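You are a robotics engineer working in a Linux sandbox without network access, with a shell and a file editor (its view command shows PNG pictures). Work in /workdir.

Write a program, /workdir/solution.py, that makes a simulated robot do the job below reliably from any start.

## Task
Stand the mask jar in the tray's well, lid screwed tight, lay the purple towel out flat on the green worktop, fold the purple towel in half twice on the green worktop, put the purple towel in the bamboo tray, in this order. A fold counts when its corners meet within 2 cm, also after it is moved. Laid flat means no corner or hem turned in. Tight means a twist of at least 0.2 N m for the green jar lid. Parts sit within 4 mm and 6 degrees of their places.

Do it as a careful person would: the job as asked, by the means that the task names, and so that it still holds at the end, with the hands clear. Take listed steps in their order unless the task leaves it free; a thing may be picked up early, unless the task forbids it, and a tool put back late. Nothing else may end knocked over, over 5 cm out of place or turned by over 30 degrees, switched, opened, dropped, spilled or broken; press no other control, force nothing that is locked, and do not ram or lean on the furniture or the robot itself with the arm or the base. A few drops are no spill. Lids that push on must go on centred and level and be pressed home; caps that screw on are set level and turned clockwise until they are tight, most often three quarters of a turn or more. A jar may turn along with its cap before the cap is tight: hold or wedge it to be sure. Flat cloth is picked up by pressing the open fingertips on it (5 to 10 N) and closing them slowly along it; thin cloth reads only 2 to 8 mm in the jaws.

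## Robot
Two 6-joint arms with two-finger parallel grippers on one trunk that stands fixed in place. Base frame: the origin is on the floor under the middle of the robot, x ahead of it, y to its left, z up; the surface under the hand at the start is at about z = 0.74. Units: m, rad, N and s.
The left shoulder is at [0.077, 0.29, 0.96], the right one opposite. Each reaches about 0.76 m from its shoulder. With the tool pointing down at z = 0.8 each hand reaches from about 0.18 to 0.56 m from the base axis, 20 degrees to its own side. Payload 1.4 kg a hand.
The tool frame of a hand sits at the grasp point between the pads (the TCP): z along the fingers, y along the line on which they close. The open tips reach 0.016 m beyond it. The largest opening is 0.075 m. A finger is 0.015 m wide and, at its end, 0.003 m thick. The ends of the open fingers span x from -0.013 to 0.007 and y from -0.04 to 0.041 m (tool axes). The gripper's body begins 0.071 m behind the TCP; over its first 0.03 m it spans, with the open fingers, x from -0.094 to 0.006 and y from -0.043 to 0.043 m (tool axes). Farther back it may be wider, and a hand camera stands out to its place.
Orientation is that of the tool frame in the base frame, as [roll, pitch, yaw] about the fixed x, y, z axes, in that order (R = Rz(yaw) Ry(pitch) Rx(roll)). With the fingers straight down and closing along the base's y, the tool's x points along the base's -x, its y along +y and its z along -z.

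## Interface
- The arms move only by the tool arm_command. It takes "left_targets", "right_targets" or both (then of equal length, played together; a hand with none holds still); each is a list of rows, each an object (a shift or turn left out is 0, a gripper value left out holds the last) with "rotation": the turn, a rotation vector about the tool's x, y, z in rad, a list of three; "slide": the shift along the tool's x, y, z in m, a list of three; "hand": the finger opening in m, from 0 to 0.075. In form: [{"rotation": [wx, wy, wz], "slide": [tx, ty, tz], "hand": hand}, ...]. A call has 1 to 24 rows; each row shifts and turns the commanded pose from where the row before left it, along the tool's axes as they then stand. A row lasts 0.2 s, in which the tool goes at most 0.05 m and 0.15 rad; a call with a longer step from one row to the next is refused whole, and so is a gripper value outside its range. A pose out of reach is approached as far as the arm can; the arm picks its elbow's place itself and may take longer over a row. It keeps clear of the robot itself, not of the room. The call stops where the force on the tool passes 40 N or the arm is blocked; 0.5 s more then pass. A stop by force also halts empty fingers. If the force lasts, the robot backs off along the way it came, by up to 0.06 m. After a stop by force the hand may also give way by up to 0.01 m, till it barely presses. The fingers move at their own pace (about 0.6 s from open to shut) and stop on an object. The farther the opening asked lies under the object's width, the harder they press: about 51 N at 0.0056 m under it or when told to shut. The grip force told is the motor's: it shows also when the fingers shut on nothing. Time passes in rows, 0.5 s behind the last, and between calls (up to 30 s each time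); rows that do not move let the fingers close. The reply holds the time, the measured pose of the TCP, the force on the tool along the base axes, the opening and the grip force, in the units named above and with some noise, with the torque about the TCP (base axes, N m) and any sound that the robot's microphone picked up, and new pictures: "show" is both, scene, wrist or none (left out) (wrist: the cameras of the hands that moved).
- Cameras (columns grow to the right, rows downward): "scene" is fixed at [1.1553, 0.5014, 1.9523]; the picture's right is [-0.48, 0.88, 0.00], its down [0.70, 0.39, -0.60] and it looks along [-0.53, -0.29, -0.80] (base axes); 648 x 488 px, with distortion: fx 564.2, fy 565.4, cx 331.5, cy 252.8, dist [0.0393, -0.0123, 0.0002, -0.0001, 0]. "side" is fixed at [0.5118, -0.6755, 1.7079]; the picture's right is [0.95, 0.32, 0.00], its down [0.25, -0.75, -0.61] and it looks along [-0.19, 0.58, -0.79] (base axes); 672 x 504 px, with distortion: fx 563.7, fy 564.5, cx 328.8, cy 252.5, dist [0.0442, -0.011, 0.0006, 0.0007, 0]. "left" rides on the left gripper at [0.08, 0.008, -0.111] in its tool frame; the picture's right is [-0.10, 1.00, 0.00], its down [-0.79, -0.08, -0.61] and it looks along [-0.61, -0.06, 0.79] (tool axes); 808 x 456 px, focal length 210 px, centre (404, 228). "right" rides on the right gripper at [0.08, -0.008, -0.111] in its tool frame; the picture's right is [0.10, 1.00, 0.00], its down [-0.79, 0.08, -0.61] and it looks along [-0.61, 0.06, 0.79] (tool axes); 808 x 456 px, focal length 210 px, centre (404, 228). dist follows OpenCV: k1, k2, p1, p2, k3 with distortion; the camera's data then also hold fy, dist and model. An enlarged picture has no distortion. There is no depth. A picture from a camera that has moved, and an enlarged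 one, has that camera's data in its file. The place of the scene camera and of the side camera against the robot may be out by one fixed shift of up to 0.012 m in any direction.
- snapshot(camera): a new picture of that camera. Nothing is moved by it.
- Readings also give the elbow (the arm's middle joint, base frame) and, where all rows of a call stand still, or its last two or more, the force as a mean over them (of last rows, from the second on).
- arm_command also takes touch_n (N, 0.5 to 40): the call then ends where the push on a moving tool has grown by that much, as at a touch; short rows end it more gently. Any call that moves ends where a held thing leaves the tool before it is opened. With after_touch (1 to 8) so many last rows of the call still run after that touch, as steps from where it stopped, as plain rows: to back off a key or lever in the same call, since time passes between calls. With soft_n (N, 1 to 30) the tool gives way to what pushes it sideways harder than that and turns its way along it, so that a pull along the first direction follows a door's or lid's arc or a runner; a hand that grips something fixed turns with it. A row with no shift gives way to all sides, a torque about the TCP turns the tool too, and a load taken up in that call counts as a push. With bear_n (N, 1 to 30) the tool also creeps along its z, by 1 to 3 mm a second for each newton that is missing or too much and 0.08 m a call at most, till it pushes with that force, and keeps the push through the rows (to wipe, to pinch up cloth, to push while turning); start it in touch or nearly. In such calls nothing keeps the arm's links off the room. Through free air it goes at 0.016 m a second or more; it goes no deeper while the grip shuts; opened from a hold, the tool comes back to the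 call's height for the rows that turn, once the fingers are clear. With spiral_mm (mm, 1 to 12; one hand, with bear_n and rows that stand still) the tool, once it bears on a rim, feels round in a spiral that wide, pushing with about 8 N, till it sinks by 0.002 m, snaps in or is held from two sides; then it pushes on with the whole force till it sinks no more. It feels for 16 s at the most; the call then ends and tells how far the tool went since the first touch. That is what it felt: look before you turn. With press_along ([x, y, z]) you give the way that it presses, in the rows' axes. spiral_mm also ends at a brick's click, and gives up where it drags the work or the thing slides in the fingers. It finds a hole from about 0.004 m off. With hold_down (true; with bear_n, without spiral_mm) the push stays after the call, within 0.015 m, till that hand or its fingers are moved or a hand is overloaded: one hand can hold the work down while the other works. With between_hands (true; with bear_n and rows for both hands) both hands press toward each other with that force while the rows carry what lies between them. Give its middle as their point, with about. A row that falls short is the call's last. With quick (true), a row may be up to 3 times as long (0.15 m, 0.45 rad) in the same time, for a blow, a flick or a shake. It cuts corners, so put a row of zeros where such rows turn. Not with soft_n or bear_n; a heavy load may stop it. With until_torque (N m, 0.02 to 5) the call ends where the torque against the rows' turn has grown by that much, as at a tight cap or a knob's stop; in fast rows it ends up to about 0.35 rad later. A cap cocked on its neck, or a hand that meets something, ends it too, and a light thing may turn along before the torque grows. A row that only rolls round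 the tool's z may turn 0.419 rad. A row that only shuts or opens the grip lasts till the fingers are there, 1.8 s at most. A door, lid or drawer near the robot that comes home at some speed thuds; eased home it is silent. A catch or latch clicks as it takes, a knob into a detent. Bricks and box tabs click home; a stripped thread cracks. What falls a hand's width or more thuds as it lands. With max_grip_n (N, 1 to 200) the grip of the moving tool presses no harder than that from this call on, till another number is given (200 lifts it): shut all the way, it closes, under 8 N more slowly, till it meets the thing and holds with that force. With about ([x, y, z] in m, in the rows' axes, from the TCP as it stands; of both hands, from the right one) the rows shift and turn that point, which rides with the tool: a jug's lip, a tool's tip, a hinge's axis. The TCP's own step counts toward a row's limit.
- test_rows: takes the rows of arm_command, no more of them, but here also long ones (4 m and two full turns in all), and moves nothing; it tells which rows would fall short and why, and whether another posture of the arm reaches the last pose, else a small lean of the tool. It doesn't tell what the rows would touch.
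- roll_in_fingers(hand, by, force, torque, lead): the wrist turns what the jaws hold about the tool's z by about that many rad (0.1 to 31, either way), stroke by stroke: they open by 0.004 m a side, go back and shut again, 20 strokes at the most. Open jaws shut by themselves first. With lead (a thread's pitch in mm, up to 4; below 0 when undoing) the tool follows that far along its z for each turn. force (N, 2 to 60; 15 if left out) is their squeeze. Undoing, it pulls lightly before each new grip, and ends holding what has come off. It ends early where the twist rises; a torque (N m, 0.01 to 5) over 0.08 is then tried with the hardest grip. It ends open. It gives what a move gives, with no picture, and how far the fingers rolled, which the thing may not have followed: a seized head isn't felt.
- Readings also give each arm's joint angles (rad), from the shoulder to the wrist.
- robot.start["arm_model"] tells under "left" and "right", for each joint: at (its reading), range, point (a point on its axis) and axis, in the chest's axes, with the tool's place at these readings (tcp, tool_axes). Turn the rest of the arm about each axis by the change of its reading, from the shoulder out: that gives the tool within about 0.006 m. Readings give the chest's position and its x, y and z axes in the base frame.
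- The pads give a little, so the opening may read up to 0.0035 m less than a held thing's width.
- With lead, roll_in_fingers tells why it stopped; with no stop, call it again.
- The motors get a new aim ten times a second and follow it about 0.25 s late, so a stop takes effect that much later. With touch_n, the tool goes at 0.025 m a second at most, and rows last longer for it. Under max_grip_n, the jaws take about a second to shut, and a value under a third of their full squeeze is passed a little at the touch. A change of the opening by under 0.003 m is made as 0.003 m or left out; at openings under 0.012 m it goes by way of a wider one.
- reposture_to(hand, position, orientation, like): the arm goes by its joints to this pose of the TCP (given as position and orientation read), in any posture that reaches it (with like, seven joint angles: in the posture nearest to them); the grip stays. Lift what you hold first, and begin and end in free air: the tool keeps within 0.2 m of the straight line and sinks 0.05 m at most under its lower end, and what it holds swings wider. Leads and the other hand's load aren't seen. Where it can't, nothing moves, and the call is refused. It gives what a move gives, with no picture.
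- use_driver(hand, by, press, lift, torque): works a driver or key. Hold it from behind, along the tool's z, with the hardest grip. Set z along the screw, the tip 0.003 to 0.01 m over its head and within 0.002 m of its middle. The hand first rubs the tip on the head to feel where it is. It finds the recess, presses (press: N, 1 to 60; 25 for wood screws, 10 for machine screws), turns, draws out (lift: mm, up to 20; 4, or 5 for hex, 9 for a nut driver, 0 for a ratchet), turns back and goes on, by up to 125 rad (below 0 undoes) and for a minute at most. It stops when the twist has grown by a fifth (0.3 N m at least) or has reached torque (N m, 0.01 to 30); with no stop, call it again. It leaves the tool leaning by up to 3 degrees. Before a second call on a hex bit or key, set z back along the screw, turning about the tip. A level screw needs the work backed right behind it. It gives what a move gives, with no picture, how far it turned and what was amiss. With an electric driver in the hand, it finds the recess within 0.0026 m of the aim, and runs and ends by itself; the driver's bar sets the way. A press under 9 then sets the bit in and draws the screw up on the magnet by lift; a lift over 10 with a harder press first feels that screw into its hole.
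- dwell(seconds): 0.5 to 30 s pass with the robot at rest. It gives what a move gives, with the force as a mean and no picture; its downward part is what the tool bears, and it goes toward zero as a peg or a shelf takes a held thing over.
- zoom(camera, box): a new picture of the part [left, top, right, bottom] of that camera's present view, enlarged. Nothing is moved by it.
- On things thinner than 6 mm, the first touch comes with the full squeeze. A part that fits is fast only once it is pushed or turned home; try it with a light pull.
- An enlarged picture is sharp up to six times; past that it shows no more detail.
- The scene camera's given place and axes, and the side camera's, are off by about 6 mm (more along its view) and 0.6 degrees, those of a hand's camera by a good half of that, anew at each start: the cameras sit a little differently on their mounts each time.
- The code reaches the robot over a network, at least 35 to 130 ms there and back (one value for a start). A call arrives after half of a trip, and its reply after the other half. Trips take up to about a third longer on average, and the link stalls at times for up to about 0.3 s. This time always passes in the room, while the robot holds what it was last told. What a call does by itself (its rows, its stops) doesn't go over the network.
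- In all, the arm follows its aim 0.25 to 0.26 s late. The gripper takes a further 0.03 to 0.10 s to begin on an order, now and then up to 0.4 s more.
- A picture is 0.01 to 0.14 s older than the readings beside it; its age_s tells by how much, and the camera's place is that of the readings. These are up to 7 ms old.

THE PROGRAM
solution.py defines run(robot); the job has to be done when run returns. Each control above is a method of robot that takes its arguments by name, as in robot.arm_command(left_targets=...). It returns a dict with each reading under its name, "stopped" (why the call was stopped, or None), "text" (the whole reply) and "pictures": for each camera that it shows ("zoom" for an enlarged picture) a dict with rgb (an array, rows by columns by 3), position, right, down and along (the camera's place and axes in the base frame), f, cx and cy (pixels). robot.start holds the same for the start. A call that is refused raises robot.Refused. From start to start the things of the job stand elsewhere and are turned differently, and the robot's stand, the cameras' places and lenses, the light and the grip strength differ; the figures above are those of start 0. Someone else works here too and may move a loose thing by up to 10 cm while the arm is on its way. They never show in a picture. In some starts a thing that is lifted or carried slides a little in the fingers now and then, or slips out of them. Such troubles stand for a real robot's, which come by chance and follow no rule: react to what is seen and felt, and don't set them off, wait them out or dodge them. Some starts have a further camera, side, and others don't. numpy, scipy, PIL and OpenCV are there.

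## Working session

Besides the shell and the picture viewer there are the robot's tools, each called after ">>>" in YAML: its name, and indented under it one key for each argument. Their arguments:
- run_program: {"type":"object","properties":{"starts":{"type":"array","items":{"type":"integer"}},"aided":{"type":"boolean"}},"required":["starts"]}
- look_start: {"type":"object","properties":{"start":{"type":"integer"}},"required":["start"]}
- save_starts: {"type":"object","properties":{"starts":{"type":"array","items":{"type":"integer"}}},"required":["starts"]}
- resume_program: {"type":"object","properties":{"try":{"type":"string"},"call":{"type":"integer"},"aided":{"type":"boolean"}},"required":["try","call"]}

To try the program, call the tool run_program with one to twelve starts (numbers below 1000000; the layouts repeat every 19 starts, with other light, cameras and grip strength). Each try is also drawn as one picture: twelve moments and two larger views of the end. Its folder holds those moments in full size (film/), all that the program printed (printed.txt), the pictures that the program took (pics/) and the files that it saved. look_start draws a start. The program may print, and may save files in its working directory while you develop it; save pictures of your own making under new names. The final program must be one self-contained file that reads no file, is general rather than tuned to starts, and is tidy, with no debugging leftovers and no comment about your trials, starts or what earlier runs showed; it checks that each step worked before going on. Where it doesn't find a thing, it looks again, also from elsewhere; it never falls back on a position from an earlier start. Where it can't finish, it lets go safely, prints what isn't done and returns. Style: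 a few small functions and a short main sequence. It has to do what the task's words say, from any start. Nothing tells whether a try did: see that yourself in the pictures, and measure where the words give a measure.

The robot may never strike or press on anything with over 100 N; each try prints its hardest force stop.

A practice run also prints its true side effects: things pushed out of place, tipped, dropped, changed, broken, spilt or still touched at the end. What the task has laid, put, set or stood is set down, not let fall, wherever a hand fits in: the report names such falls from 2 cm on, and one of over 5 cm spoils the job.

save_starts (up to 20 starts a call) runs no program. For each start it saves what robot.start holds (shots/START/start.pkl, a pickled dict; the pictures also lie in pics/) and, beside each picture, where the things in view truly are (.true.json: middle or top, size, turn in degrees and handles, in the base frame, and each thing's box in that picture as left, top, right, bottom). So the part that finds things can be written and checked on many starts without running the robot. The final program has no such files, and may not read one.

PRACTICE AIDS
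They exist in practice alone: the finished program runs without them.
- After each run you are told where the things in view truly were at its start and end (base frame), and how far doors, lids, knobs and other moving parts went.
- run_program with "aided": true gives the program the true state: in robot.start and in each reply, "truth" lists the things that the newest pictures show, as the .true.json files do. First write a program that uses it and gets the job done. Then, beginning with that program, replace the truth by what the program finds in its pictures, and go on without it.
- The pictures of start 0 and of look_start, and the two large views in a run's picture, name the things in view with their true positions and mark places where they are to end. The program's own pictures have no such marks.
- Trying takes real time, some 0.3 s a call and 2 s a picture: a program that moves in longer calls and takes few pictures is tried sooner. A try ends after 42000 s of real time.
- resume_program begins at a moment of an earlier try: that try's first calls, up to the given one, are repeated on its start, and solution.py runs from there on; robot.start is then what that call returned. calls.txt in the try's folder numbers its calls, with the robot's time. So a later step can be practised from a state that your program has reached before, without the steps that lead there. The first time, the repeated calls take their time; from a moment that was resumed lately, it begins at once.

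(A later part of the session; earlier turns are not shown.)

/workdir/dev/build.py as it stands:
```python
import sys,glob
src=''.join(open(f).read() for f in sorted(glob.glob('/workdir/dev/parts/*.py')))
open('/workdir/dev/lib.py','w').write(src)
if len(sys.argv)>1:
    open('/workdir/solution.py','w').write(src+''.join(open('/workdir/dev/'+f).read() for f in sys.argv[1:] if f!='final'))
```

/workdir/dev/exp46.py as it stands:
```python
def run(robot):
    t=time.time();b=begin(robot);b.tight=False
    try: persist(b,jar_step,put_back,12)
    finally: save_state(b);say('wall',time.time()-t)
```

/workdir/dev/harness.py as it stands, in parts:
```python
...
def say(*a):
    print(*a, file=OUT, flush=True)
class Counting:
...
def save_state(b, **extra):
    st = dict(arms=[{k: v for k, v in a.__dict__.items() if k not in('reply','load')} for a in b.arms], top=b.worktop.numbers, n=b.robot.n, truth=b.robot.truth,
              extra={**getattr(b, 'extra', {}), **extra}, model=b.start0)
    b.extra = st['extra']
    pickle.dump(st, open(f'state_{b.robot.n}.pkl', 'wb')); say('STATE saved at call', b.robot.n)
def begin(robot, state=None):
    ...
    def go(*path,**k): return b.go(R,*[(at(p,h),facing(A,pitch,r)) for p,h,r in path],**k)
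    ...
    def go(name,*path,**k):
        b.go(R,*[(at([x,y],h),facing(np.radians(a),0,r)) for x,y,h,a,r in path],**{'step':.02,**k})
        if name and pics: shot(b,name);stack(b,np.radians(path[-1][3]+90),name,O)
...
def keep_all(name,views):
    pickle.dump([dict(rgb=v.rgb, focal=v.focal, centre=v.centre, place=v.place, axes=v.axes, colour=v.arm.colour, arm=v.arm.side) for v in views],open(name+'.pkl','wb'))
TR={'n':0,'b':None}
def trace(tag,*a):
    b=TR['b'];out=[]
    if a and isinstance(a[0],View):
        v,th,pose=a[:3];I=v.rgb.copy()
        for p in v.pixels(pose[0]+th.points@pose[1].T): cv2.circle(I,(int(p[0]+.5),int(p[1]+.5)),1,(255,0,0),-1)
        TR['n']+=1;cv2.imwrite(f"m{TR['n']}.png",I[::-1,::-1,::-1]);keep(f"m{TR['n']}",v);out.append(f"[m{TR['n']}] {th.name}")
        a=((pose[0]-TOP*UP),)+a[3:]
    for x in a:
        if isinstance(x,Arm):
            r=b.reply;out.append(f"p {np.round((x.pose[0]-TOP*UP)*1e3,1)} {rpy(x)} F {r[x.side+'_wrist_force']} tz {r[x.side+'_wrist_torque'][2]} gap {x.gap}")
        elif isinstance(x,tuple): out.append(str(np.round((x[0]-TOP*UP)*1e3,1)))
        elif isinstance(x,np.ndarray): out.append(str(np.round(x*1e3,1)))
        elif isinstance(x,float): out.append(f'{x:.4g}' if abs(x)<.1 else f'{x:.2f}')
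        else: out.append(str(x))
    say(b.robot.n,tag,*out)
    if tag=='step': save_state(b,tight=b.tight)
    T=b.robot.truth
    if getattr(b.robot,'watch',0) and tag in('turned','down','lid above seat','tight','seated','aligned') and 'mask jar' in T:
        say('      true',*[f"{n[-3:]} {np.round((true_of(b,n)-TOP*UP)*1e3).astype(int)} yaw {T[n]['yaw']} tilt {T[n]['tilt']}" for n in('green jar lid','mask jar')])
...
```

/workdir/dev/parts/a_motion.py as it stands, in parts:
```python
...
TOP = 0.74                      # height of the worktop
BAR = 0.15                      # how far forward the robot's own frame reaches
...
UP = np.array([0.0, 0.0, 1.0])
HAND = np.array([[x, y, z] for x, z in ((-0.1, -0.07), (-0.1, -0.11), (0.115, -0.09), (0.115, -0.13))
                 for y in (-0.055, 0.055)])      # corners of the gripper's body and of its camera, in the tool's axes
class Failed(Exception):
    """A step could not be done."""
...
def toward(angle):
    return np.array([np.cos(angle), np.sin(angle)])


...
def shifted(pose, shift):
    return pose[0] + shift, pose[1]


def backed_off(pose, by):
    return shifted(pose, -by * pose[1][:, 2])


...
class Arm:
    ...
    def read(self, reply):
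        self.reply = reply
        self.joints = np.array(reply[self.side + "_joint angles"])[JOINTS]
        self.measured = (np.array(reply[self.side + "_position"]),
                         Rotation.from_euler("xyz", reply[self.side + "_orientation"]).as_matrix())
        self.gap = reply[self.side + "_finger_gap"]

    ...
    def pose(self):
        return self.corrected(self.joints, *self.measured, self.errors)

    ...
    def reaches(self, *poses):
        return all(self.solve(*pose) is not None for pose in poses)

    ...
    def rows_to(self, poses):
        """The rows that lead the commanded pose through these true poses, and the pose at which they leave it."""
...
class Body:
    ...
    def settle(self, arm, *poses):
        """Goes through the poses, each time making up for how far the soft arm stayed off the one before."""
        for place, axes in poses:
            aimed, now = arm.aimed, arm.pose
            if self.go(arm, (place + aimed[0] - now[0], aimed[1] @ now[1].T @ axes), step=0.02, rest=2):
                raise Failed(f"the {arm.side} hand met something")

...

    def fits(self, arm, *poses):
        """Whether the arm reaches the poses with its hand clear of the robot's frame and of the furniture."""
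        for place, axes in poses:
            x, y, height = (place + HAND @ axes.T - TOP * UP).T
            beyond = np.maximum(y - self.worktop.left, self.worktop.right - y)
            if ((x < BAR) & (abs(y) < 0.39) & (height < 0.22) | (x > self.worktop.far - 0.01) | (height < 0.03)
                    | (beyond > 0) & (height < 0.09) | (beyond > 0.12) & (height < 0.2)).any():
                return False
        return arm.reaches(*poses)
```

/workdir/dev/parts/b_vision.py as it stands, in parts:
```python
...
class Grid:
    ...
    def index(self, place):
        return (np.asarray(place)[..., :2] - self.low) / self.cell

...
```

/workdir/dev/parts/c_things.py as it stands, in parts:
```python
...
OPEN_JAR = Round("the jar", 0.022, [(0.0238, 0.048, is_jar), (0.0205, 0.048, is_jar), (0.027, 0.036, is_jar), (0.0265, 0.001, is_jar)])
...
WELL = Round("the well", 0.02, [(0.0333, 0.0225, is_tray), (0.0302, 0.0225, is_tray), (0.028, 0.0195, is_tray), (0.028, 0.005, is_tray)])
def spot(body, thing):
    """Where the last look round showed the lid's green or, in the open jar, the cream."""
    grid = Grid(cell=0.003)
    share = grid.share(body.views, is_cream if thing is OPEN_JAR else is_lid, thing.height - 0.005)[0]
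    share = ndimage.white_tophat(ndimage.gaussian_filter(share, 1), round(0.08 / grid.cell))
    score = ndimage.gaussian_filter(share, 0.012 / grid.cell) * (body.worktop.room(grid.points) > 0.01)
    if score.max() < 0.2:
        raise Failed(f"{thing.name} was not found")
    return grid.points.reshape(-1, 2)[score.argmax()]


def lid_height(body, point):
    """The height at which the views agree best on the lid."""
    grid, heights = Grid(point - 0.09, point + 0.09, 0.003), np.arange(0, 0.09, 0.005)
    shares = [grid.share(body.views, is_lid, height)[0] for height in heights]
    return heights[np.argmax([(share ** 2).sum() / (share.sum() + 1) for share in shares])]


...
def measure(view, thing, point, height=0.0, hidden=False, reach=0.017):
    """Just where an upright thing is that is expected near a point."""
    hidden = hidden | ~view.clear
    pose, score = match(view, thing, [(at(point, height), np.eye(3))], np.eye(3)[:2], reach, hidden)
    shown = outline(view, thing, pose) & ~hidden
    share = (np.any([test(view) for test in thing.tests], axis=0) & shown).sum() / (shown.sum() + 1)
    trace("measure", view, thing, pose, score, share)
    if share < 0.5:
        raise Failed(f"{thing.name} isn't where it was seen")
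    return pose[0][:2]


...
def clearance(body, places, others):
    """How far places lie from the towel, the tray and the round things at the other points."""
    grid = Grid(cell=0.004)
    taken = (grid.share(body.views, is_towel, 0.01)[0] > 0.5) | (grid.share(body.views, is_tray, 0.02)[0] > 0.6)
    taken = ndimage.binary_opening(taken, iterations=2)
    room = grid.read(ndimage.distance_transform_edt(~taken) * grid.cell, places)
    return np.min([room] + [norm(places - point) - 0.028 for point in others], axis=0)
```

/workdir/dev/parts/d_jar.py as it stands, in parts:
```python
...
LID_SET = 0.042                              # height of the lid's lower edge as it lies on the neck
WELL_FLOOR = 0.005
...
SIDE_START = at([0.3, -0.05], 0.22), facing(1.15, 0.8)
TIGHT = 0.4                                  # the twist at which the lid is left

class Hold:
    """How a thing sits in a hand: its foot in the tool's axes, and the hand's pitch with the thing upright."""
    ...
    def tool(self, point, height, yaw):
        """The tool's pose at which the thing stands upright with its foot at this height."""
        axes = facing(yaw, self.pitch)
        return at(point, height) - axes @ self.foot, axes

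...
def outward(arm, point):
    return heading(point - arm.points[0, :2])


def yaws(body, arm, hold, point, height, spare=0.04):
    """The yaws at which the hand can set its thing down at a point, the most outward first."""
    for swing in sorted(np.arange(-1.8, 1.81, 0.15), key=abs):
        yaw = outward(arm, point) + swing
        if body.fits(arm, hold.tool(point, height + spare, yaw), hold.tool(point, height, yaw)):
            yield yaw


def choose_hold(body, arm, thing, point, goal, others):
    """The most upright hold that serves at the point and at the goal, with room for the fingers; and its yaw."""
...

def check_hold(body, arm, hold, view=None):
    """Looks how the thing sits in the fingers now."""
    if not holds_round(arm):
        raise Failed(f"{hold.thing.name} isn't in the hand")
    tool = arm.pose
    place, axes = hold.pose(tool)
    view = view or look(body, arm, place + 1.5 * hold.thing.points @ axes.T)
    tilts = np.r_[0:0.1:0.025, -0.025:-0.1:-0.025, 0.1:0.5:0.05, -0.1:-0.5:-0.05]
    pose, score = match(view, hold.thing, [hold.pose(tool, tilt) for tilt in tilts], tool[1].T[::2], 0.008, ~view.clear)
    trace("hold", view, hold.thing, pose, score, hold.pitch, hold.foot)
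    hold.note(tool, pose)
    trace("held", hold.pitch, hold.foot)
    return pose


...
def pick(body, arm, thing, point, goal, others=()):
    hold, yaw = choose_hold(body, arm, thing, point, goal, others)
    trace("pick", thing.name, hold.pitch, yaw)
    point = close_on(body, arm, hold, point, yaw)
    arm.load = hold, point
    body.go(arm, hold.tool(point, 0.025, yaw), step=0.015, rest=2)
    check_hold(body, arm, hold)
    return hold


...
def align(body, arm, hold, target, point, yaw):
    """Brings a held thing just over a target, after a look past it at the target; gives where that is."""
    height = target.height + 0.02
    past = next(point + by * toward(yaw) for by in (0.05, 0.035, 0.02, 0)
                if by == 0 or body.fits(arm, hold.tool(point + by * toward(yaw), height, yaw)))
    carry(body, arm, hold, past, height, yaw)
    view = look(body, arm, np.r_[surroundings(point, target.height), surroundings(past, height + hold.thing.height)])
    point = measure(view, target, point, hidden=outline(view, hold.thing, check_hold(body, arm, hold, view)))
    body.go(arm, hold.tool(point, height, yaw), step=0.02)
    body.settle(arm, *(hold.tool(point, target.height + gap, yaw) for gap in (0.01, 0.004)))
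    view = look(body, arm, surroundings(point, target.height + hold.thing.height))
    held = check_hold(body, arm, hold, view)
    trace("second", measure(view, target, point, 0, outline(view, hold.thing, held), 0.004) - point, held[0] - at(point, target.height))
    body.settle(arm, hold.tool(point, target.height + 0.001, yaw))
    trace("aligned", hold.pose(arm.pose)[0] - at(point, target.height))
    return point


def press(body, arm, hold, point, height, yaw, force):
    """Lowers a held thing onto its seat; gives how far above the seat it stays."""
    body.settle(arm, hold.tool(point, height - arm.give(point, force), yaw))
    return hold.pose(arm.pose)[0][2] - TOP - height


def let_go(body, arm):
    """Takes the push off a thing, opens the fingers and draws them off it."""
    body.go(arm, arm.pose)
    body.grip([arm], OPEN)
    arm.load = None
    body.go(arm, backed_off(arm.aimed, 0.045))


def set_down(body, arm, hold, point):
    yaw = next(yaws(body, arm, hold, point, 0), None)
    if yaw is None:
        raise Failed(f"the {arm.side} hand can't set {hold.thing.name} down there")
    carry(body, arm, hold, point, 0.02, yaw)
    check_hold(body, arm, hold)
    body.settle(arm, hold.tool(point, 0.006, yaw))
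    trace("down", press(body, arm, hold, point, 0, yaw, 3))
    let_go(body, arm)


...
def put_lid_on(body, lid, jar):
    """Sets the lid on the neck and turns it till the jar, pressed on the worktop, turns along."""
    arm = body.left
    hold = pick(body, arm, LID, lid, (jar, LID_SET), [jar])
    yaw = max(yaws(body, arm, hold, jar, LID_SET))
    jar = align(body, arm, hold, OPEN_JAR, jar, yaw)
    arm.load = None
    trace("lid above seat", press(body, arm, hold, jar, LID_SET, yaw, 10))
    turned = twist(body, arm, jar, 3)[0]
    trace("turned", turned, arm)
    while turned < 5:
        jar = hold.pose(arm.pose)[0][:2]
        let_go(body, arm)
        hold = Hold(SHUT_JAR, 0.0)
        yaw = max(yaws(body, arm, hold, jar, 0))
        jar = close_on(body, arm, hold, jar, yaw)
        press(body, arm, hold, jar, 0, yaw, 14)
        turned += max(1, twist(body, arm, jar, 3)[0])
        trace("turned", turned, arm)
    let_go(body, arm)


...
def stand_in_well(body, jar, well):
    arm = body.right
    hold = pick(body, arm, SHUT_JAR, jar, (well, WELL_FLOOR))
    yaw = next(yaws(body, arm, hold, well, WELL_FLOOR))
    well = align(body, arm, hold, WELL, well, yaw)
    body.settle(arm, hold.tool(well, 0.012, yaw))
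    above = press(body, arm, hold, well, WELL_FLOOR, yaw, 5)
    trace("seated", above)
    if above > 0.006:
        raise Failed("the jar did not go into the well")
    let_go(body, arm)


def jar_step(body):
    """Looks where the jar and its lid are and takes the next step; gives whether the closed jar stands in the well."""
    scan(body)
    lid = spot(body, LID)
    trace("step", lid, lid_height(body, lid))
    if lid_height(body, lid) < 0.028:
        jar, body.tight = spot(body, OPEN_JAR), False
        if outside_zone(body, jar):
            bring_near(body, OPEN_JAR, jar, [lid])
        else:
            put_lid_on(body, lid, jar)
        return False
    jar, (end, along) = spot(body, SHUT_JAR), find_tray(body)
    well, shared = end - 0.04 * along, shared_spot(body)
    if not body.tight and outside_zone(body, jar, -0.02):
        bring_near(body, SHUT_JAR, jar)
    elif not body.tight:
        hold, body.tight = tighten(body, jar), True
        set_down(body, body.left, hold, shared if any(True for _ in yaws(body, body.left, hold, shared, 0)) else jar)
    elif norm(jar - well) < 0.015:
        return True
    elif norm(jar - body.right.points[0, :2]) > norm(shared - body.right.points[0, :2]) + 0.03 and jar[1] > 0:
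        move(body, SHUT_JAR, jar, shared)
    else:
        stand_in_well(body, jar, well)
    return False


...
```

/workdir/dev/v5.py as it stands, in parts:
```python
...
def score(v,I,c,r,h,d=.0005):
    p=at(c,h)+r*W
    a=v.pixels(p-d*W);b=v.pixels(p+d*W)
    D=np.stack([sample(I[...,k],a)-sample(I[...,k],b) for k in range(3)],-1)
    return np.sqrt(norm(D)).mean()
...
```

```bash
cd /workdir/dev && cut -c1-600 ../runs/054_start31/dev.txt
```

```text
[ 59.9 299.9 919. ] [[-258.3  301.9]
 [-153.6  205.9]
 [   3.5  305.4]
 [-153.6  153.6]
 [   3.5  310.7]
 [-205.9  205.9]]
point [192. 397.] 0.6338637348550376
{'stopped': None, 'text': "left hand would fall short: row 2, 3 (row 2: the arm would meet the robot's body; short by 0.053 m and 0.0 rad; no clear posture reaches the last pose from here; it does with the tool turned by [-0.105, 0.192, 0.157] rad about the base axes)", 'left hand would fall short': "row 2, 3 (row 2: the arm would meet the robot's body; short by 0.053 m and 0.0 rad; no clear posture reaches the last pose from here; it does with the tool turned by [-0.105, 0.192, 0.157] rad about the base axes)", 'pictures': {}}
-0.6  r2  ok  ok  ok  ok  ok  ok  ok  r1  r1  r1  r1  r1 
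-0.3  r1+ r2+ ok  ok  ok  ok  ok  r2  r1  r1  r1  r1  r1 
{'stopped': None, 'text': "left hand would fall short: row 1, 2, 3 (row 1: the arm would meet the robot's body; short by 0.015 m and 0.087 rad; no clear posture reaches the last pose from here)", 'left hand would fall short': "row 1, 2, 3 (row 1: the arm would meet the robot's body; short by 0.015 m and 0.087 rad; no clear posture reaches the last pose from here)", 'pictures': {}}
0  r1+ r1+ r2+ ok  ok  ok  r2  r1  r1  r1  r1  r1  r1 
0.3  r1  r1  r1  r2  r2  r1  r1  r1  r1  r1  r1+ r2+ .  
point [200. 300.] 0.000713775753158179
-0.6  r1  r1  r2  ok  ok  ok  ok  ok  ok  ok  r2  r1  r1 
-0.3  r1  r2  r2  ok  ok  ok  ok  ok  ok  r3  r2  r2  r1+
{'stopped': None, 'text': "left hand would fall short: row 2, 3 (row 2: the arm would meet the robot's body; short by 0.067 m and 0.0 rad; no clear posture reaches the last pose from here)", 'left hand would fall short': "row 2, 3 (row 2: the arm would meet the robot's body; short by 0.067 m and 0.0 rad; no clear posture reaches the last pose from here)", 'pictures': {}}
0  r2  r2+ r2  r2  ok  r1  r1  r1  r2  r2  r2  r2  r2 
0.3  r2  r1  r1+ r1  r2  r1  .   r1  r1  r2  r2  r2  .  
point [200. 200.] -0.6194387849038419
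-0.6  r1  r1  r1  r1  r2  ok  ok  ok  ok  ok  ok  ok  r3 
-0.3  r1  r1  r1  r2  r2  r3  ok  ok  ok  ok  ok  ok  r2 
{'stopped': None, 'text': "left hand would fall short: row 2, 3 (row 2: the arm would meet the robot's body; short by 0.059 m and 0.0 rad; no clear posture reaches the last pose from here)", 'left hand would fall short': "row 2, 3 (row 2: the arm would meet the robot's body; short by 0.059 m and 0.0 rad; no clear posture reaches the last pose from here)", 'pictures': {}}
0  r2  r2  r1  r2  r2  r2  ok  ok  ok  ok  ok  r2  r2 
0.3  r2  r2  r2  r2  r1  r1  r1  r1  r1  r2  r2  r2  .  
```

```bash
cd /workdir/dev && sh sd.sh 050_start34 | head -16 | cut -c1-150; python3 - <<'E'
s=open('parts/a_motion.py').read()
old=s[s.index("    def fits(self, arm, *poses):"):]
new='''    def fits(self, arm, *poses):
        """Whether the arm reaches the poses with its hand clear of the furniture and of the robot itself."""
        x, y, height = np.concatenate([place + HAND @ axes.T - TOP * UP for place, axes in poses]).T
        beyond = np.maximum(y - self.worktop.left, self.worktop.right - y)
        if ((x > self.worktop.far - 0.01) | (height < 0.03) | (beyond > 0) & (height < 0.09)
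                | (beyond > 0.12) & (height < 0.2)).any() or not arm.reaches(*poses):
            return False
        return x.min() > BAR + 0.035 or "short" not in self.robot.test_rows(**{arm.side + "_targets": arm.rows_to(poses)[0]})["text"]
'''
s=s.replace(old,new)
open('parts/a_motion.py','w').write(s)

s=open('parts/c_things.py').read()
s=s.replace("    if share < 0.5:\n","    if share + score < 0.7:\n")
s=s.replace('''    if score.max() < 0.2:
        raise''','''    trace("spot", thing.name, float(score.max()))
    if score.max() < 0.2:
        raise''')
open('parts/c_things.py','w').write(s)

s=open('parts/d_jar.py').read()
old=s[s.index("def yaws("):s.index("def check_hold")]
new='''def yaws(body, arm, hold, point, height, spare=0.0):
    """The yaws at which the hand can set its thing down at a point, or by spare beyond it; the most outward first."""
    point = point + spare * toward(outward(arm, point))
    for yaw in outward(arm, point) + SWINGS:
        if body.fits(arm, hold.tool(point, height + 0.04, yaw), hold.tool(point, height, yaw)):
            yield yaw


def first(choices, what):
    for choice in choices:
        return choice
    raise Failed(f"no way was found to {what}")


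def holds(body, arm, thing, point, goal, others):
    """The holds and yaws that serve at the point and at the goal: first the upright ones with room for the fingers."""
    angles = outward(arm, point) + SWINGS
    across = 0.042 * toward(angles + np.pi / 2).T
    room = np.minimum(*clearance(body, np.array([point + across, point - across]), others))
    costs = 60 * np.maximum(0, 0.016 - room) + 0.05 * abs(SWINGS)
    pitches = [pitch for pitch in np.arange(-0.48, 0.95, 0.12) if any(True for _ in yaws(body, arm, Hold(thing, pitch), *goal, 0.015))]
    for _, pitch, yaw in sorted((abs(pitch) + cost, pitch, yaw) for pitch in pitches for cost, yaw in zip(costs, angles)):
        hold = Hold(thing, pitch)
        poses = [hold.tool(point + spare * toward(outward(arm, point)), 0, yaw) for spare in (-0.008, 0.012)]
        if all(body.fits(arm, shifted(backed_off(pose, 0.05), 0.04 * UP), pose) for pose in poses):
            yield hold, yaw


'''
s=s.replace(old,new)
s=s.replace("TIGHT = 0.4 ","SWINGS = np.array(sorted(np.arange(-1.65, 1.66, 0.15), key=abs))\nTIGHT = 0.4 ")
s=s.replace("    hold, yaw = choose_hold(body, arm, thing, point, goal, others)\n",'    hold, yaw = first(holds(body, arm, thing, point, goal, others), f"take {thing.name}")\n')
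old=s[s.index("    body.go(arm, hold.tool(point, height, yaw), step=0.02)\n    body.settle(arm, *(hold.tool(point, target.height + gap"):s.index("def press(")]
new='''    body.go(arm, hold.tool(point, height, yaw), step=0.02)
    return point


'''
s=s.replace(old,new)
s=s.replace('''def let_go(''','''def seat(body, arm, hold, target, point, height, yaw):
    """Lowers a held thing into its seat in a target; where it stays on the rim, tries round about."""
    point = align(body, arm, hold, target, point, yaw)
    for shift in (0, *(0.0025 * toward(yaw + sixth * np.pi / 3) for sixth in (3, 0, 2, 5, 1, 4))):
        body.settle(arm, *(hold.tool(point + shift, target.height + gap, yaw) for gap in (0.009, 0.005, 0.002)))
        above = press(body, arm, hold, point + shift, height, yaw, 3)
        trace("seat", target.name, above, hold.pose(arm.pose)[0][:2] - point)
        if above < (target.height - height) / 2:
            arm.load = None
            return hold.pose(arm.pose)[0][:2]
    raise Failed(f"{hold.thing.name} did not go home")


def let_go(''')
s=s.replace('''    yaw = next(yaws(body, arm, hold, point, 0), None)
    if yaw is None:
        raise Failed(f"the {arm.side} hand can't set {hold.thing.name} down there")
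''','''    yaw = first(yaws(body, arm, hold, point, 0), f"set {hold.thing.name} down")
''')
s=s.replace('''    yaw = max(yaws(body, arm, hold, jar, LID_SET))
    jar = align(body, arm, hold, OPEN_JAR, jar, yaw)
    arm.load = None
    trace("lid above seat", press(body, arm, hold, jar, LID_SET, yaw, 10))
''','''    yaw = first(sorted(yaws(body, arm, hold, jar, LID_SET, 0.01), reverse=True), "set the lid on")
    jar = seat(body, arm, hold, OPEN_JAR, jar, LID_SET, yaw)
    press(body, arm, hold, jar, LID_SET, yaw, 10)
''')
s=s.replace('''        yaw = max(yaws(body, arm, hold, jar, 0))
''','''        yaw = first(sorted(yaws(body, arm, hold, jar, 0, 0.01), reverse=True), "turn the lid")
''')
old=s[s.index("    yaw = next(yaws(body, arm, hold, well, WELL_FLOOR))"):s.index("def jar_step")]
new='''    seat(body, arm, hold, WELL, well, WELL_FLOOR, first(yaws(body, arm, hold, well, WELL_FLOOR, 0.008), "reach the well"))
    let_go(body, arm)


'''
s=s.replace(old,new)
s=s.replace('''    trace("step", lid, lid_height(body, lid))
    if lid_height(body, lid) < 0.028:
''','''    trace("step", lid, lid_height(body, lid))
    try: spot(body, OPEN_JAR); shut = False
    except Failed: shut = True
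    if not shut:
''')
open('parts/d_jar.py','w').write(s)
s=open('harness.py').read()
s=s.replace("if tag=='step': save_state(b,tight=b.tight)","if tag=='step': save_state(b,tight=b.tight);keep_all(f'views_{b.robot.n}',b.views)")
s=s.replace("say('STATE saved at call', b.robot.n)","pass")
s=s.replace("def trace(tag,*a):\n    b=TR['b'];out=[]\n","def trace(tag,*a):\n    b=TR['b'];out=[]\n    if tag=='held' or b is None: return\n")
open('harness.py','w').write(s)
E
grep -n "first" parts/a_motion.py parts/b_vision.py | head -30; python3 build.py harness.py exp46.py
```

```text
STATE saved at call 9
12 step [497. 322.] 0.005
12 pick the jar 0.60 0.08468
15 measure [m1] the jar [660.2 347.5   0. ] -0.20 0.04828
15 FAILED the jar isn't where it was seen
21 step [497. 322.] 0.005
21 pick the jar 0.24 0.16
24 measure [m2] the jar [599.5 384.7   0. ] 0.12 0.74
27 at p [593.7 384.   29.3] [0.23, 0.04, 0.16] F [1.8, -0.2, 0.8] tz 0.01 gap 0.0749 [595.2 384.1  31.2]
31 hold [m3] the jar [596.2 385.5  15.3] 0.09048 0.24 [ 1.2 -0.  29.9]
31 held 0.21 [-2.8  0.  27.4]
34 hold [m4] the jar [439.9 388.2  20.2] 0.06901 0.21 [-2.8  0.  27.4]
34 held 0.21 [-3.1 -0.  27.7]
36 down -0.001924
42 step [500. 322.] 0.005
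42 pick the lid 0 0.05021
parts/a_motion.py:31:def turn_between(first, second):
parts/a_motion.py:32:    return Rotation.from_matrix(second @ first.T).as_rotvec()
parts/a_motion.py:177:def blend(first, second, share):
parts/a_motion.py:178:    return first[0] + share * (second[0] - first[0]), turn(share * turn_between(first[1], second[1])) @ first[1]
parts/a_motion.py:214:        for first in range(0, max(map(len, rows.values())), 24):
parts/a_motion.py:215:            targets = {arm.side + "_targets": part[first:first + 24] for arm, part in rows.items()}
parts/b_vision.py:223:    for first in (0, 340):
parts/b_vision.py:224:        rows, columns = np.nonzero(largest(dark[:, first:first + 340]))
parts/b_vision.py:226:        tips.append([320 + (first + columns[end].mean() - 1.5) / 4, 185 + (rows.min() - 2) / 4])
parts/b_vision.py:233:    first, second = pairs[:, :2].astype(int).T
parts/b_vision.py:255:        a, b = np.einsum("nij,nj->ni", axes[first], pairs[:, 2:5]), np.einsum("nij,nj->ni", axes[second], pairs[:, 5:])
parts/b_vision.py:256:        base = places[first] - places[second]
parts/b_vision.py:310:    """The first look round, by which the hands are calibrated."""
```

```bash
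cd /workdir/dev && sed -i 's/def first(choices, what)/def choose(choices, what)/; s/ first(holds/ choose(holds/; s/ first(yaws/ choose(yaws/; s/ first(sorted/ choose(sorted/' parts/d_jar.py && grep -n "choose(\|first(" parts/d_jar.py | cut -c1-100; python3 build.py harness.py exp46.py; cat > js.sh <<'E'
for d in /workdir/runs/$1_start*; do echo "== ${d##*/}"; grep "FAILED\| seat \| step \| spot the jar\| pick \|  !.*\(short\|force\|thud\|sound\|left the\)" $d/dev.txt | sed 's/the //g; s/  */ /g' | cut -c1-${2:-60} | tr '\n' '|'; echo; done
E
```

```text
52:def choose(choices, what):
104:    hold, yaw = choose(holds(body, arm, thing, point, goal, others), f"take {thing.name}")
161:    yaw = choose(yaws(body, arm, hold, point, 0), f"set {hold.thing.name} down")
198:    yaw = choose(sorted(yaws(body, arm, hold, jar, LID_SET, 0.01), reverse=True), "set the lid o
207:        yaw = choose(sorted(yaws(body, arm, hold, jar, 0, 0.01), reverse=True), "turn the lid")
290:    seat(body, arm, hold, WELL, well, WELL_FLOOR, choose(yaws(body, arm, hold, well, WELL_FLOOR,
```

>>> run_program:
  starts: [29,30,31,37,39,42,43,45]
  aided: true

```text
start 29: the program ran to its end; ended at 200 s after 125 calls; force stops 0; side effects: none; picture: runs/055_start29/film.png
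truly, at the start (base frame, m): mask jar middle [0.444, 0.243, 0.764], turned 123.0 degrees; green jar lid middle [0.353, 0.292, 0.747], turned 148.0 degrees; purple towel middle [0.441, 0.039, 0.766], its own corners [[0.352, 0.016, 0.743], [0.477, -0.083, 0.743], [0.558, 0.067, 0.755], [0.346, 0.032, 0.777]], 25% lying open; green worktop top [0.535, -0.012, 0.74], turned -90.0 degrees; tray top [0.401, -0.348, 0.745], turned -90.0 degrees; compact lid middle [0.405, 0.57, 0.814], turned to -0.0 degrees (shut 0.0, open 115.0); blush compact middle [0.405, 0.57, 0.805], turned -90.0 degrees; tester wipe middle [0.504, 0.517, 0.804], its own corners [[0.473, 0.55, 0.803], [0.475, 0.49, 0.803], [0.535, 0.484, 0.803], [0.533, 0.544, 0.803]], 100% lying open; stray mascara middle [0.495, 0.63, 0.86], turned 0.0 degrees; tester brush middle [0.438, 0.687, 0.808], turned 86.0 degrees; bamboo tray middle [0.437, -0.348, 0.753], turned -90.0 degrees; tester brush middle [0.438, 0.727, 0.808], turned 86.0 degrees; glass cloth middle [0.638, 0.588, 0.803], its own corners [[0.559, 0.66, 0.804], [0.567, 0.512, 0.803], [0.714, 0.517, 0.803], [0.706, 0.665, 0.803]], 100% lying open
truly, at the end (base frame, m): mask jar middle [0.569, -0.348, 0.769], turned -6.0 degrees; green jar lid middle [0.569, -0.348, 0.791], turned 156.0 degrees; purple towel middle [0.441, 0.039, 0.766], its own corners [[0.352, 0.016, 0.743], [0.477, -0.083, 0.743], [0.558, 0.067, 0.755], [0.346, 0.032, 0.777]], 25% lying open; green worktop top [0.535, -0.012, 0.74], turned -90.0 degrees; tray top [0.401, -0.348, 0.745], turned -90.0 degrees; compact lid middle [0.405, 0.57, 0.814], turned to -0.0 degrees (shut 0.0, open 115.0); blush compact middle [0.405, 0.57, 0.805], turned -90.0 degrees; bamboo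 tray middle [0.437, -0.348, 0.753], turned -90.0 degrees; tester wipe middle [0.504, 0.517, 0.804], its own corners [[0.473, 0.55, 0.803], [0.475, 0.49, 0.803], [0.535, 0.484, 0.803], [0.533, 0.544, 0.803]], 100% lying open; pink scent flask middle [0.375, -0.633, 0.774], turned -85.0 degrees; stray mascara middle [0.495, 0.63, 0.86], turned 0.0 degrees; tester brush middle [0.438, 0.687, 0.808], turned 86.0 degrees; purple scent flask middle [0.391, -0.703, 0.774], turned -87.0 degrees; atomiser pump middle [0.525, -0.653, 0.782], turned -90.0 degrees; tester brush middle [0.438, 0.727, 0.808], turned 86.0 degrees; atomiser pump middle [0.525, -0.703, 0.782], turned -90.0 degrees
truly, parts that move: compact lid turns from 0 (shut) to 115 (open) degrees: -0 at the start, -0 to -0 on the way, -0 at the end

start 30: the program ran to its end; ended at 225 s after 155 calls; force stops 0; side effects: none; picture: runs/055_start30/film.png
truly, at the start (base frame, m): mask jar middle [0.498, 0.17, 0.764], turned 72.0 degrees; green jar lid middle [0.252, 0.165, 0.747], turned -137.0 degrees; purple towel middle [0.394, 0.081, 0.764], its own corners [[0.312, 0.024, 0.743], [0.472, -0.017, 0.743], [0.531, 0.095, 0.743], [0.301, 0.04, 0.759]], 26% lying open; green worktop top [0.435, -0.062, 0.74], turned -90.0 degrees; tray top [0.301, -0.397, 0.745], turned -90.0 degrees; bamboo tray middle [0.337, -0.397, 0.753], turned -90.0 degrees
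truly, at the end (base frame, m): mask jar middle [0.469, -0.397, 0.769], turned -57.0 degrees; green jar lid middle [0.469, -0.397, 0.79], turned -110.0 degrees; purple towel middle [0.394, 0.081, 0.764], its own corners [[0.312, 0.024, 0.743], [0.472, -0.017, 0.743], [0.531, 0.095, 0.743], [0.301, 0.04, 0.759]], 26% lying open; green worktop top [0.435, -0.062, 0.74], turned -90.0 degrees; tray top [0.301, -0.397, 0.745], turned -90.0 degrees; compact lid middle [0.305, 0.52, 0.814], turned to -0.0 degrees (shut 0.0, open 115.0); blush compact middle [0.305, 0.52, 0.805], turned -90.0 degrees; tester wipe middle [0.404, 0.467, 0.804], its own corners [[0.373, 0.5, 0.803], [0.375, 0.44, 0.803], [0.435, 0.434, 0.803], [0.433, 0.494, 0.803]], 100% lying open; stray mascara middle [0.395, 0.58, 0.86], turned 0.0 degrees; bamboo tray middle [0.337, -0.397, 0.753], turned -90.0 degrees; tester brush middle [0.338, 0.637, 0.808], turned 86.0 degrees; tester brush middle [0.338, 0.677, 0.808], turned 86.0 degrees; glass cloth middle [0.538, 0.538, 0.803], its own corners [[0.459, 0.61, 0.804], [0.467, 0.462, 0.803], [0.614, 0.467, 0.803], [0.606, 0.615, 0.803]], 100% lying open; pink scent flask middle [0.275, -0.683, 0.774], turned -85.0 degrees; atomiser pump middle [0.425, -0.703, 0.782], turned -90.0 degrees; purple scent flask middle [0.291, -0.753, 0.774], turned -87.0 degrees
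truly, parts that move: compact lid turns from 0 (shut) to 115 (open) degrees: -0 at the start, -0 to -0 on the way, -0 at the end

start 31: the program crashed; ended at 230 s after 525 calls; force stops 0; side effects: none; picture: runs/055_start31/film.png
truly, at the start (base frame, m): mask jar middle [0.484, 0.354, 0.764], turned 58.0 degrees; green jar lid middle [0.19, 0.397, 0.747], turned -4.0 degrees; purple towel middle [0.372, 0.141, 0.764], its own corners [[0.296, 0.06, 0.743], [0.467, 0.053, 0.743], [0.499, 0.21, 0.747], [0.288, 0.091, 0.762]], 26% lying open; green worktop top [0.435, 0.038, 0.74], turned -90.0 degrees; tray top [0.301, -0.298, 0.745], turned -90.0 degrees; compact lid middle [0.305, 0.62, 0.814], turned to -0.0 degrees (shut 0.0, open 115.0); blush compact middle [0.305, 0.62, 0.805], turned -90.0 degrees; tester wipe middle [0.404, 0.567, 0.804], its own corners [[0.373, 0.6, 0.803], [0.375, 0.54, 0.803], [0.435, 0.534, 0.803], [0.433, 0.594, 0.803]], 100% lying open; stray mascara middle [0.395, 0.68, 0.86], turned 0.0 degrees; tester brush middle [0.338, 0.737, 0.808], turned 86.0 degrees; bamboo tray middle [0.337, -0.298, 0.753], turned -90.0 degrees; tester brush middle [0.338, 0.777, 0.808], turned 86.0 degrees; glass cloth middle [0.538, 0.638, 0.803], its own corners [[0.459, 0.71, 0.804], [0.467, 0.562, 0.803], [0.614, 0.567, 0.803], [0.606, 0.715, 0.803]], 100% lying open
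truly, at the end (base frame, m): mask jar middle [0.457, 0.363, 0.764], turned 59.0 degrees; green jar lid middle [0.19, 0.397, 0.747], turned -4.0 degrees; purple towel middle [0.372, 0.141, 0.764], its own corners [[0.296, 0.06, 0.743], [0.467, 0.053, 0.743], [0.499, 0.21, 0.747], [0.288, 0.091, 0.762]], 26% lying open; green worktop top [0.435, 0.038, 0.74], turned -90.0 degrees; tray top [0.301, -0.298, 0.745], turned -90.0 degrees; compact lid middle [0.305, 0.62, 0.814], turned to -0.0 degrees (shut 0.0, open 115.0); blush compact middle [0.305, 0.62, 0.805], turned -90.0 degrees; bamboo tray middle [0.337, -0.298, 0.753], turned -90.0 degrees; tester wipe middle [0.404, 0.567, 0.804], its own corners [[0.373, 0.6, 0.803], [0.375, 0.54, 0.803], [0.435, 0.534, 0.803], [0.433, 0.594, 0.803]], 100% lying open; pink scent flask middle [0.275, -0.583, 0.774], turned -85.0 degrees; atomiser pump middle [0.425, -0.603, 0.782], turned -90.0 degrees; purple scent flask middle [0.291, -0.653, 0.774], turned -87.0 degrees; atomiser pump middle [0.425, -0.653, 0.782], turned -90.0 degrees; stray mascara middle [0.395, 0.68, 0.86], turned 0.0 degrees; pump holder middle [0.425, -0.653, 0.769], turned -90.0 degrees; atomiser pump middle [0.425, -0.703, 0.782], turned -90.0 degrees
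truly, parts that move: compact lid turns from 0 (shut) to 115 (open) degrees: -0 at the start, -0 to -0 on the way, -0 at the end
Trying again: the lid isn't where it was seen
Trying again: the lid isn't where it was seen
Trying again: the lid isn't where it was seen
Trying again: the lid isn't where it was seen
Trying again: the lid isn't where it was seen
Trying again: the lid isn't where it was seen
Trying again: the lid isn't where it was seen
Trying again: the lid isn't where it was seen
Trying again: the lid isn't where it was seen
Trying again: the lid isn't where it was seen
Trying again: the lid isn't where it was seen
Traceback (most recent call last):
  File "solution.py", line 1295, in run
    try: persist(b,jar_step,put_back,12)
         ~~~~~~~^^^^^^^^^^^^^^^^^^^^^^^^
  File "solution.py", line 1080, in persist
    raise Failed("it did not work in all tries")
<run_path>.Failed: it did not work in all tries

start 37: the program ran to its end; ended at 239 s after 152 calls; force stops 0; side effects: none; picture: runs/055_start37/film.png
truly, at the start (base frame, m): mask jar middle [0.497, 0.258, 0.764], turned 128.0 degrees; green jar lid middle [0.583, 0.413, 0.747], turned -122.0 degrees; purple towel middle [0.464, 0.122, 0.765], its own corners [[0.378, 0.099, 0.743], [0.499, -0.004, 0.743], [0.568, 0.149, 0.743], [0.366, 0.103, 0.778]], 26% lying open; green worktop top [0.435, 0.038, 0.74], turned -90.0 degrees; tray top [0.301, -0.298, 0.745], turned -90.0 degrees; compact lid middle [0.305, 0.62, 0.814], turned to -0.0 degrees (shut 0.0, open 115.0); blush compact middle [0.305, 0.62, 0.805], turned -90.0 degrees; tester wipe middle [0.404, 0.567, 0.804], its own corners [[0.373, 0.6, 0.803], [0.375, 0.54, 0.803], [0.435, 0.534, 0.803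], [0.433, 0.594, 0.803]], 100% lying open; stray mascara middle [0.395, 0.68, 0.86], turned 0.0 degrees; bamboo tray middle [0.337, -0.298, 0.753], turned -90.0 degrees; tester brush middle [0.338, 0.737, 0.808], turned 86.0 degrees; tester brush middle [0.338, 0.777, 0.808], turned 86.0 degrees; glass cloth middle [0.538, 0.638, 0.803], its own corners [[0.459, 0.71, 0.804], [0.467, 0.562, 0.803], [0.614, 0.567, 0.803], [0.606, 0.715, 0.803]], 100% lying open
truly, at the end (base frame, m): mask jar middle [0.47, -0.298, 0.769], turned 43.0 degrees; green jar lid middle [0.47, -0.298, 0.79], turned -130.0 degrees; purple towel middle [0.464, 0.122, 0.765], its own corners [[0.378, 0.099, 0.743], [0.499, -0.004, 0.743], [0.568, 0.149, 0.743], [0.366, 0.103, 0.778]], 26% lying open; green worktop top [0.435, 0.038, 0.74], turned -90.0 degrees; tray top [0.301, -0.298, 0.745], turned -90.0 degrees; bamboo tray middle [0.337, -0.298, 0.753], turned -90.0 degrees; pink scent flask middle [0.275, -0.583, 0.774], turned -85.0 degrees; tester wipe middle [0.404, 0.567, 0.804], its own corners [[0.373, 0.6, 0.803], [0.375, 0.54, 0.803], [0.435, 0.534, 0.803], [0.433, 0.594, 0.803]], 100% lying open; compact lid middle [0.305, 0.62, 0.814], turned to -0.0 degrees (shut 0.0, open 115.0); blush compact middle [0.305, 0.62, 0.805], turned -90.0 degrees; atomiser pump middle [0.425, -0.603, 0.782], turned -90.0 degrees; stray mascara middle [0.395, 0.68, 0.86], turned 0.0 degrees; purple scent flask middle [0.291, -0.653, 0.774], turned -87.0 degrees; atomiser pump middle [0.425, -0.653, 0.782], turned -90.0 degrees; pump holder middle [0.425, -0.653, 0.769], turned -90.0 degrees; atomiser pump middle [0.425, -0.703, 0.782], turned -90.0 degrees
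truly, parts that move: compact lid turns from 0 (shut) to 115 (open) degrees: -0 at the start, -0 to -0 on the way, -0 at the end

start 39: the program ran to its end; ended at 220 s after 145 calls; force stops 0; side effects: none; picture: runs/055_start39/film.png
truly, at the start (base frame, m): mask jar middle [0.62, 0.358, 0.764], turned 161.0 degrees; green jar lid middle [0.433, 0.34, 0.747], turned 95.0 degrees; purple towel middle [0.547, 0.082, 0.763], its own corners [[0.455, 0.028, 0.743], [0.62, -0.02, 0.743], [0.675, 0.13, 0.743], [0.455, 0.035, 0.776]], 27% lying open; green worktop top [0.585, 0.038, 0.74], turned -90.0 degrees; tray top [0.451, -0.298, 0.745], turned -90.0 degrees; compact lid middle [0.455, 0.62, 0.814], turned to -0.0 degrees (shut 0.0, open 115.0); blush compact middle [0.455, 0.62, 0.805], turned -90.0 degrees; bamboo tray middle [0.487, -0.298, 0.753], turned -90.0 degrees; tester wipe middle [0.554, 0.567, 0.804], its own corners [[0.523, 0.6, 0.803], [0.525, 0.54, 0.803], [0.585, 0.534, 0.803], [0.583, 0.594, 0.803]], 100% lying open; stray mascara middle [0.545, 0.68, 0.86], turned 0.0 degrees; tester brush middle [0.488, 0.737, 0.808], turned 86.0 degrees; tester brush middle [0.488, 0.777, 0.808], turned 86.0 degrees
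truly, at the end (base frame, m): mask jar middle [0.62, -0.298, 0.769], turned 42.0 degrees; green jar lid middle [0.62, -0.298, 0.791], turned 108.0 degrees; purple towel middle [0.547, 0.082, 0.763], its own corners [[0.455, 0.028, 0.743], [0.62, -0.02, 0.743], [0.675, 0.13, 0.743], [0.455, 0.035, 0.776]], 27% lying open; green worktop top [0.585, 0.038, 0.74], turned -90.0 degrees; tray top [0.45, -0.298, 0.745], turned -90.0 degrees; pink scent flask middle [0.425, -0.583, 0.774], turned -85.0 degrees; compact lid middle [0.455, 0.62, 0.814], turned to -0.0 degrees (shut 0.0, open 115.0); blush compact middle [0.455, 0.62, 0.805], turned -90.0 degrees; bamboo tray middle [0.487, -0.298, 0.753], turned -90.0 degrees; tester wipe middle [0.554, 0.567, 0.804], its own corners [[0.523, 0.6, 0.803], [0.525, 0.54, 0.803], [0.585, 0.534, 0.803], [0.583, 0.594, 0.803]], 100% lying open; purple scent flask middle [0.441, -0.653, 0.774], turned -87.0 degrees; stray mascara middle [0.545, 0.68, 0.86], turned 0.0 degrees; atomiser pump middle [0.575, -0.603, 0.782], turned -90.0 degrees; teal scent flask middle [0.433, -0.722, 0.774], turned -97.0 degrees; tester brush middle [0.488, 0.737, 0.808], turned 86.0 degrees; atomiser pump middle [0.575, -0.653, 0.782], turned -90.0 degrees
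truly, parts that move: compact lid turns from 0 (shut) to 115 (open) degrees: -0 at the start, -0 to -0 on the way, -0 at the end

start 42: the program crashed; ended at 136 s after 105 calls; force stops 0; side effects: none; picture: runs/055_start42/film.png
truly, at the start (base frame, m): mask jar middle [0.332, 0.252, 0.764], turned -62.0 degrees; green jar lid middle [0.66, 0.279, 0.747], turned 65.0 degrees; purple towel middle [0.562, 0.068, 0.763], its own corners [[0.467, 0.021, 0.743], [0.619, -0.05, 0.743], [0.712, 0.092, 0.749], [0.469, 0.046, 0.769]], 28% lying open; green worktop top [0.535, -0.012, 0.74], turned -90.0 degrees; tray top [0.401, -0.348, 0.745], turned -90.0 degrees; compact lid middle [0.405, 0.57, 0.814], turned to -0.0 degrees (shut 0.0, open 115.0); blush compact middle [0.405, 0.57, 0.805], turned -90.0 degrees; tester wipe middle [0.504, 0.517, 0.804], its own corners [[0.473, 0.55, 0.803], [0.475, 0.49, 0.803], [0.535, 0.484, 0.803], [0.533, 0.544, 0.803]], 100% lying open; stray mascara middle [0.495, 0.63, 0.86], turned 0.0 degrees; tester brush middle [0.438, 0.687, 0.808], turned 86.0 degrees; bamboo tray middle [0.437, -0.348, 0.753], turned -90.0 degrees; tester brush middle [0.438, 0.727, 0.808], turned 86.0 degrees; glass cloth middle [0.638, 0.588, 0.803], its own corners [[0.559, 0.66, 0.804], [0.567, 0.512, 0.803], [0.714, 0.517, 0.803], [0.706, 0.665, 0.803]], 100% lying open
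truly, at the end (base frame, m): mask jar middle [0.332, 0.252, 0.764], turned -62.0 degrees; green jar lid middle [0.66, 0.279, 0.747], turned 65.0 degrees; purple towel middle [0.562, 0.068, 0.763], its own corners [[0.467, 0.021, 0.743], [0.619, -0.05, 0.743], [0.712, 0.092, 0.749], [0.469, 0.046, 0.769]], 28% lying open; green worktop top [0.535, -0.012, 0.74], turned -90.0 degrees; tray top [0.401, -0.348, 0.745], turned -90.0 degrees; compact lid middle [0.405, 0.57, 0.814], turned to -0.0 degrees (shut 0.0, open 115.0); blush compact middle [0.405, 0.57, 0.805], turned -90.0 degrees; bamboo tray middle [0.437, -0.348, 0.753], turned -90.0 degrees; tester wipe middle [0.504, 0.517, 0.804], its own corners [[0.473, 0.55, 0.803], [0.475, 0.49, 0.803], [0.535, 0.484, 0.803], [0.533, 0.544, 0.803]], 100% lying open; pink scent flask middle [0.375, -0.633, 0.774], turned -85.0 degrees; stray mascara middle [0.495, 0.63, 0.86], turned 0.0 degrees; tester brush middle [0.438, 0.687, 0.808], turned 86.0 degrees; purple scent flask middle [0.391, -0.703, 0.774], turned -87.0 degrees; atomiser pump middle [0.525, -0.653, 0.782], turned -90.0 degrees; tester brush middle [0.438, 0.727, 0.808], turned 86.0 degrees; atomiser pump middle [0.525, -0.703, 0.782], turned -90.0 degrees
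truly, parts that move: compact lid turns from 0 (shut) to 115 (open) degrees: -0 at the start, -0 to -0 on the way, -0 at the end
Trying again: no way was found to take the lid
Trying again: no way was found to take the lid
Trying again: no way was found to take the lid
Trying again: no way was found to take the lid
Trying again: no way was found to take the lid
Trying again: no way was found to take the lid
Trying again: no way was found to take the lid
Trying again: no way was found to take the lid
Trying again: no way was found to take the lid
Trying again: no way was found to take the lid
Trying again: no way was found to take the lid
Trying again: no way was found to take the lid
Traceback (most recent call last):
  File "solution.py", line 1295, in run
    try: persist(b,jar_step,put_back,12)
         ~~~~~~~^^^^^^^^^^^^^^^^^^^^^^^^
  File "solution.py", line 1080, in persist
    raise Failed("it did not work in all tries")
<run_path>.Failed: it did not work in all tries

start 43: the program ran to its end; ended at 194 s after 128 calls; force stops 0; side effects: none; picture: runs/055_start43/film.png
truly, at the start (base frame, m): mask jar middle [0.366, 0.229, 0.764], turned 138.0 degrees; green jar lid middle [0.389, 0.393, 0.747], turned 128.0 degrees; purple towel middle [0.415, 0.008, 0.766], its own corners [[0.326, -0.039, 0.743], [0.478, -0.104, 0.743], [0.521, 0.068, 0.743], [0.326, -0.022, 0.785]], 24% lying open; green worktop top [0.435, -0.012, 0.74], turned -90.0 degrees; tray top [0.301, -0.348, 0.745], turned -90.0 degrees; bamboo tray middle [0.337, -0.348, 0.753], turned -90.0 degrees; tester wipe middle [0.404, 0.517, 0.804], its own corners [[0.373, 0.55, 0.803], [0.375, 0.49, 0.803], [0.435, 0.484, 0.803], [0.433, 0.544, 0.803]],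 100% lying open
truly, at the end (base frame, m): mask jar middle [0.47, -0.348, 0.769], turned 17.0 degrees; green jar lid middle [0.47, -0.348, 0.791], turned 129.0 degrees; purple towel middle [0.415, 0.008, 0.766], its own corners [[0.326, -0.039, 0.743], [0.478, -0.104, 0.743], [0.521, 0.068, 0.743], [0.326, -0.022, 0.785]], 24% lying open; green worktop top [0.435, -0.012, 0.74], turned -90.0 degrees; tray top [0.301, -0.348, 0.745], turned -90.0 degrees; compact lid middle [0.305, 0.57, 0.814], turned to -0.0 degrees (shut 0.0, open 115.0); blush compact middle [0.305, 0.57, 0.805], turned -90.0 degrees; tester wipe middle [0.404, 0.517, 0.804], its own corners [[0.373, 0.55, 0.803], [0.375, 0.49, 0.803], [0.435, 0.484, 0.803], [0.433, 0.544, 0.803]], 100% lying open; bamboo tray middle [0.337, -0.348, 0.753], turned -90.0 degrees; stray mascara middle [0.395, 0.63, 0.86], turned 0.0 degrees; pink scent flask middle [0.275, -0.633, 0.774], turned -85.0 degrees; tester brush middle [0.338, 0.687, 0.808], turned 86.0 degrees; atomiser pump middle [0.425, -0.653, 0.782], turned -90.0 degrees; purple scent flask middle [0.291, -0.703, 0.774], turned -87.0 degrees; glass cloth middle [0.538, 0.588, 0.803], its own corners [[0.459, 0.66, 0.804], [0.467, 0.512, 0.803], [0.614, 0.517, 0.803], [0.606, 0.665, 0.803]], 100% lying open; tester brush middle [0.338, 0.727, 0.808], turned 86.0 degrees
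truly, parts that move: compact lid turns from 0 (shut) to 115 (open) degrees: -0 at the start, -0 to -0 on the way, -0 at the end

start 45: the program ran to its end; ended at 190 s after 139 calls; force stops 0; side effects: none; picture: runs/055_start45/film.png
truly, at the start (base frame, m): mask jar middle [0.315, 0.23, 0.764], turned 95.0 degrees; green jar lid middle [0.519, 0.296, 0.747], turned -33.0 degrees; purple towel middle [0.552, 0.049, 0.764], its own corners [[0.462, 0.003, 0.743], [0.617, -0.064, 0.743], [0.69, 0.079, 0.754], [0.458, 0.025, 0.762]], 26% lying open; green worktop top [0.535, -0.012, 0.74], turned -90.0 degrees; tray top [0.401, -0.348, 0.745], turned -90.0 degrees; bamboo tray middle [0.437, -0.348, 0.753], turned -90.0 degrees
truly, at the end (base frame, m): mask jar middle [0.57, -0.348, 0.769], turned -48.0 degrees; green jar lid middle [0.57, -0.348, 0.791], turned -65.0 degrees; purple towel middle [0.552, 0.049, 0.764], its own corners [[0.462, 0.003, 0.743], [0.617, -0.064, 0.743], [0.69, 0.079, 0.754], [0.458, 0.025, 0.762]], 26% lying open; green worktop top [0.535, -0.012, 0.74], turned -90.0 degrees; tray top [0.401, -0.347, 0.745], turned -90.0 degrees; compact lid middle [0.405, 0.57, 0.814], turned to -0.0 degrees (shut 0.0, open 115.0); blush compact middle [0.405, 0.57, 0.805], turned -90.0 degrees; bamboo tray middle [0.438, -0.347, 0.753], turned -90.0 degrees; tester wipe middle [0.504, 0.517, 0.804], its own corners [[0.473, 0.55, 0.803], [0.475, 0.49, 0.803], [0.535, 0.484, 0.803], [0.533, 0.544, 0.803]], 100% lying open; pink scent flask middle [0.375, -0.633, 0.774], turned -85.0 degrees; stray mascara middle [0.495, 0.63, 0.86], turned 0.0 degrees; tester brush middle [0.438, 0.687, 0.808], turned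 86.0 degrees; purple scent flask middle [0.391, -0.703, 0.774], turned -87.0 degrees; atomiser pump middle [0.525, -0.653, 0.782], turned -90.0 degrees; tester brush middle [0.438, 0.727, 0.808], turned 86.0 degrees; atomiser pump middle [0.525, -0.703, 0.782], turned -90.0 degrees
truly, parts that move: compact lid turns from 0 (shut) to 115 (open) degrees: -0 at the start, -0 to -0 on the way, -0 at the end
```

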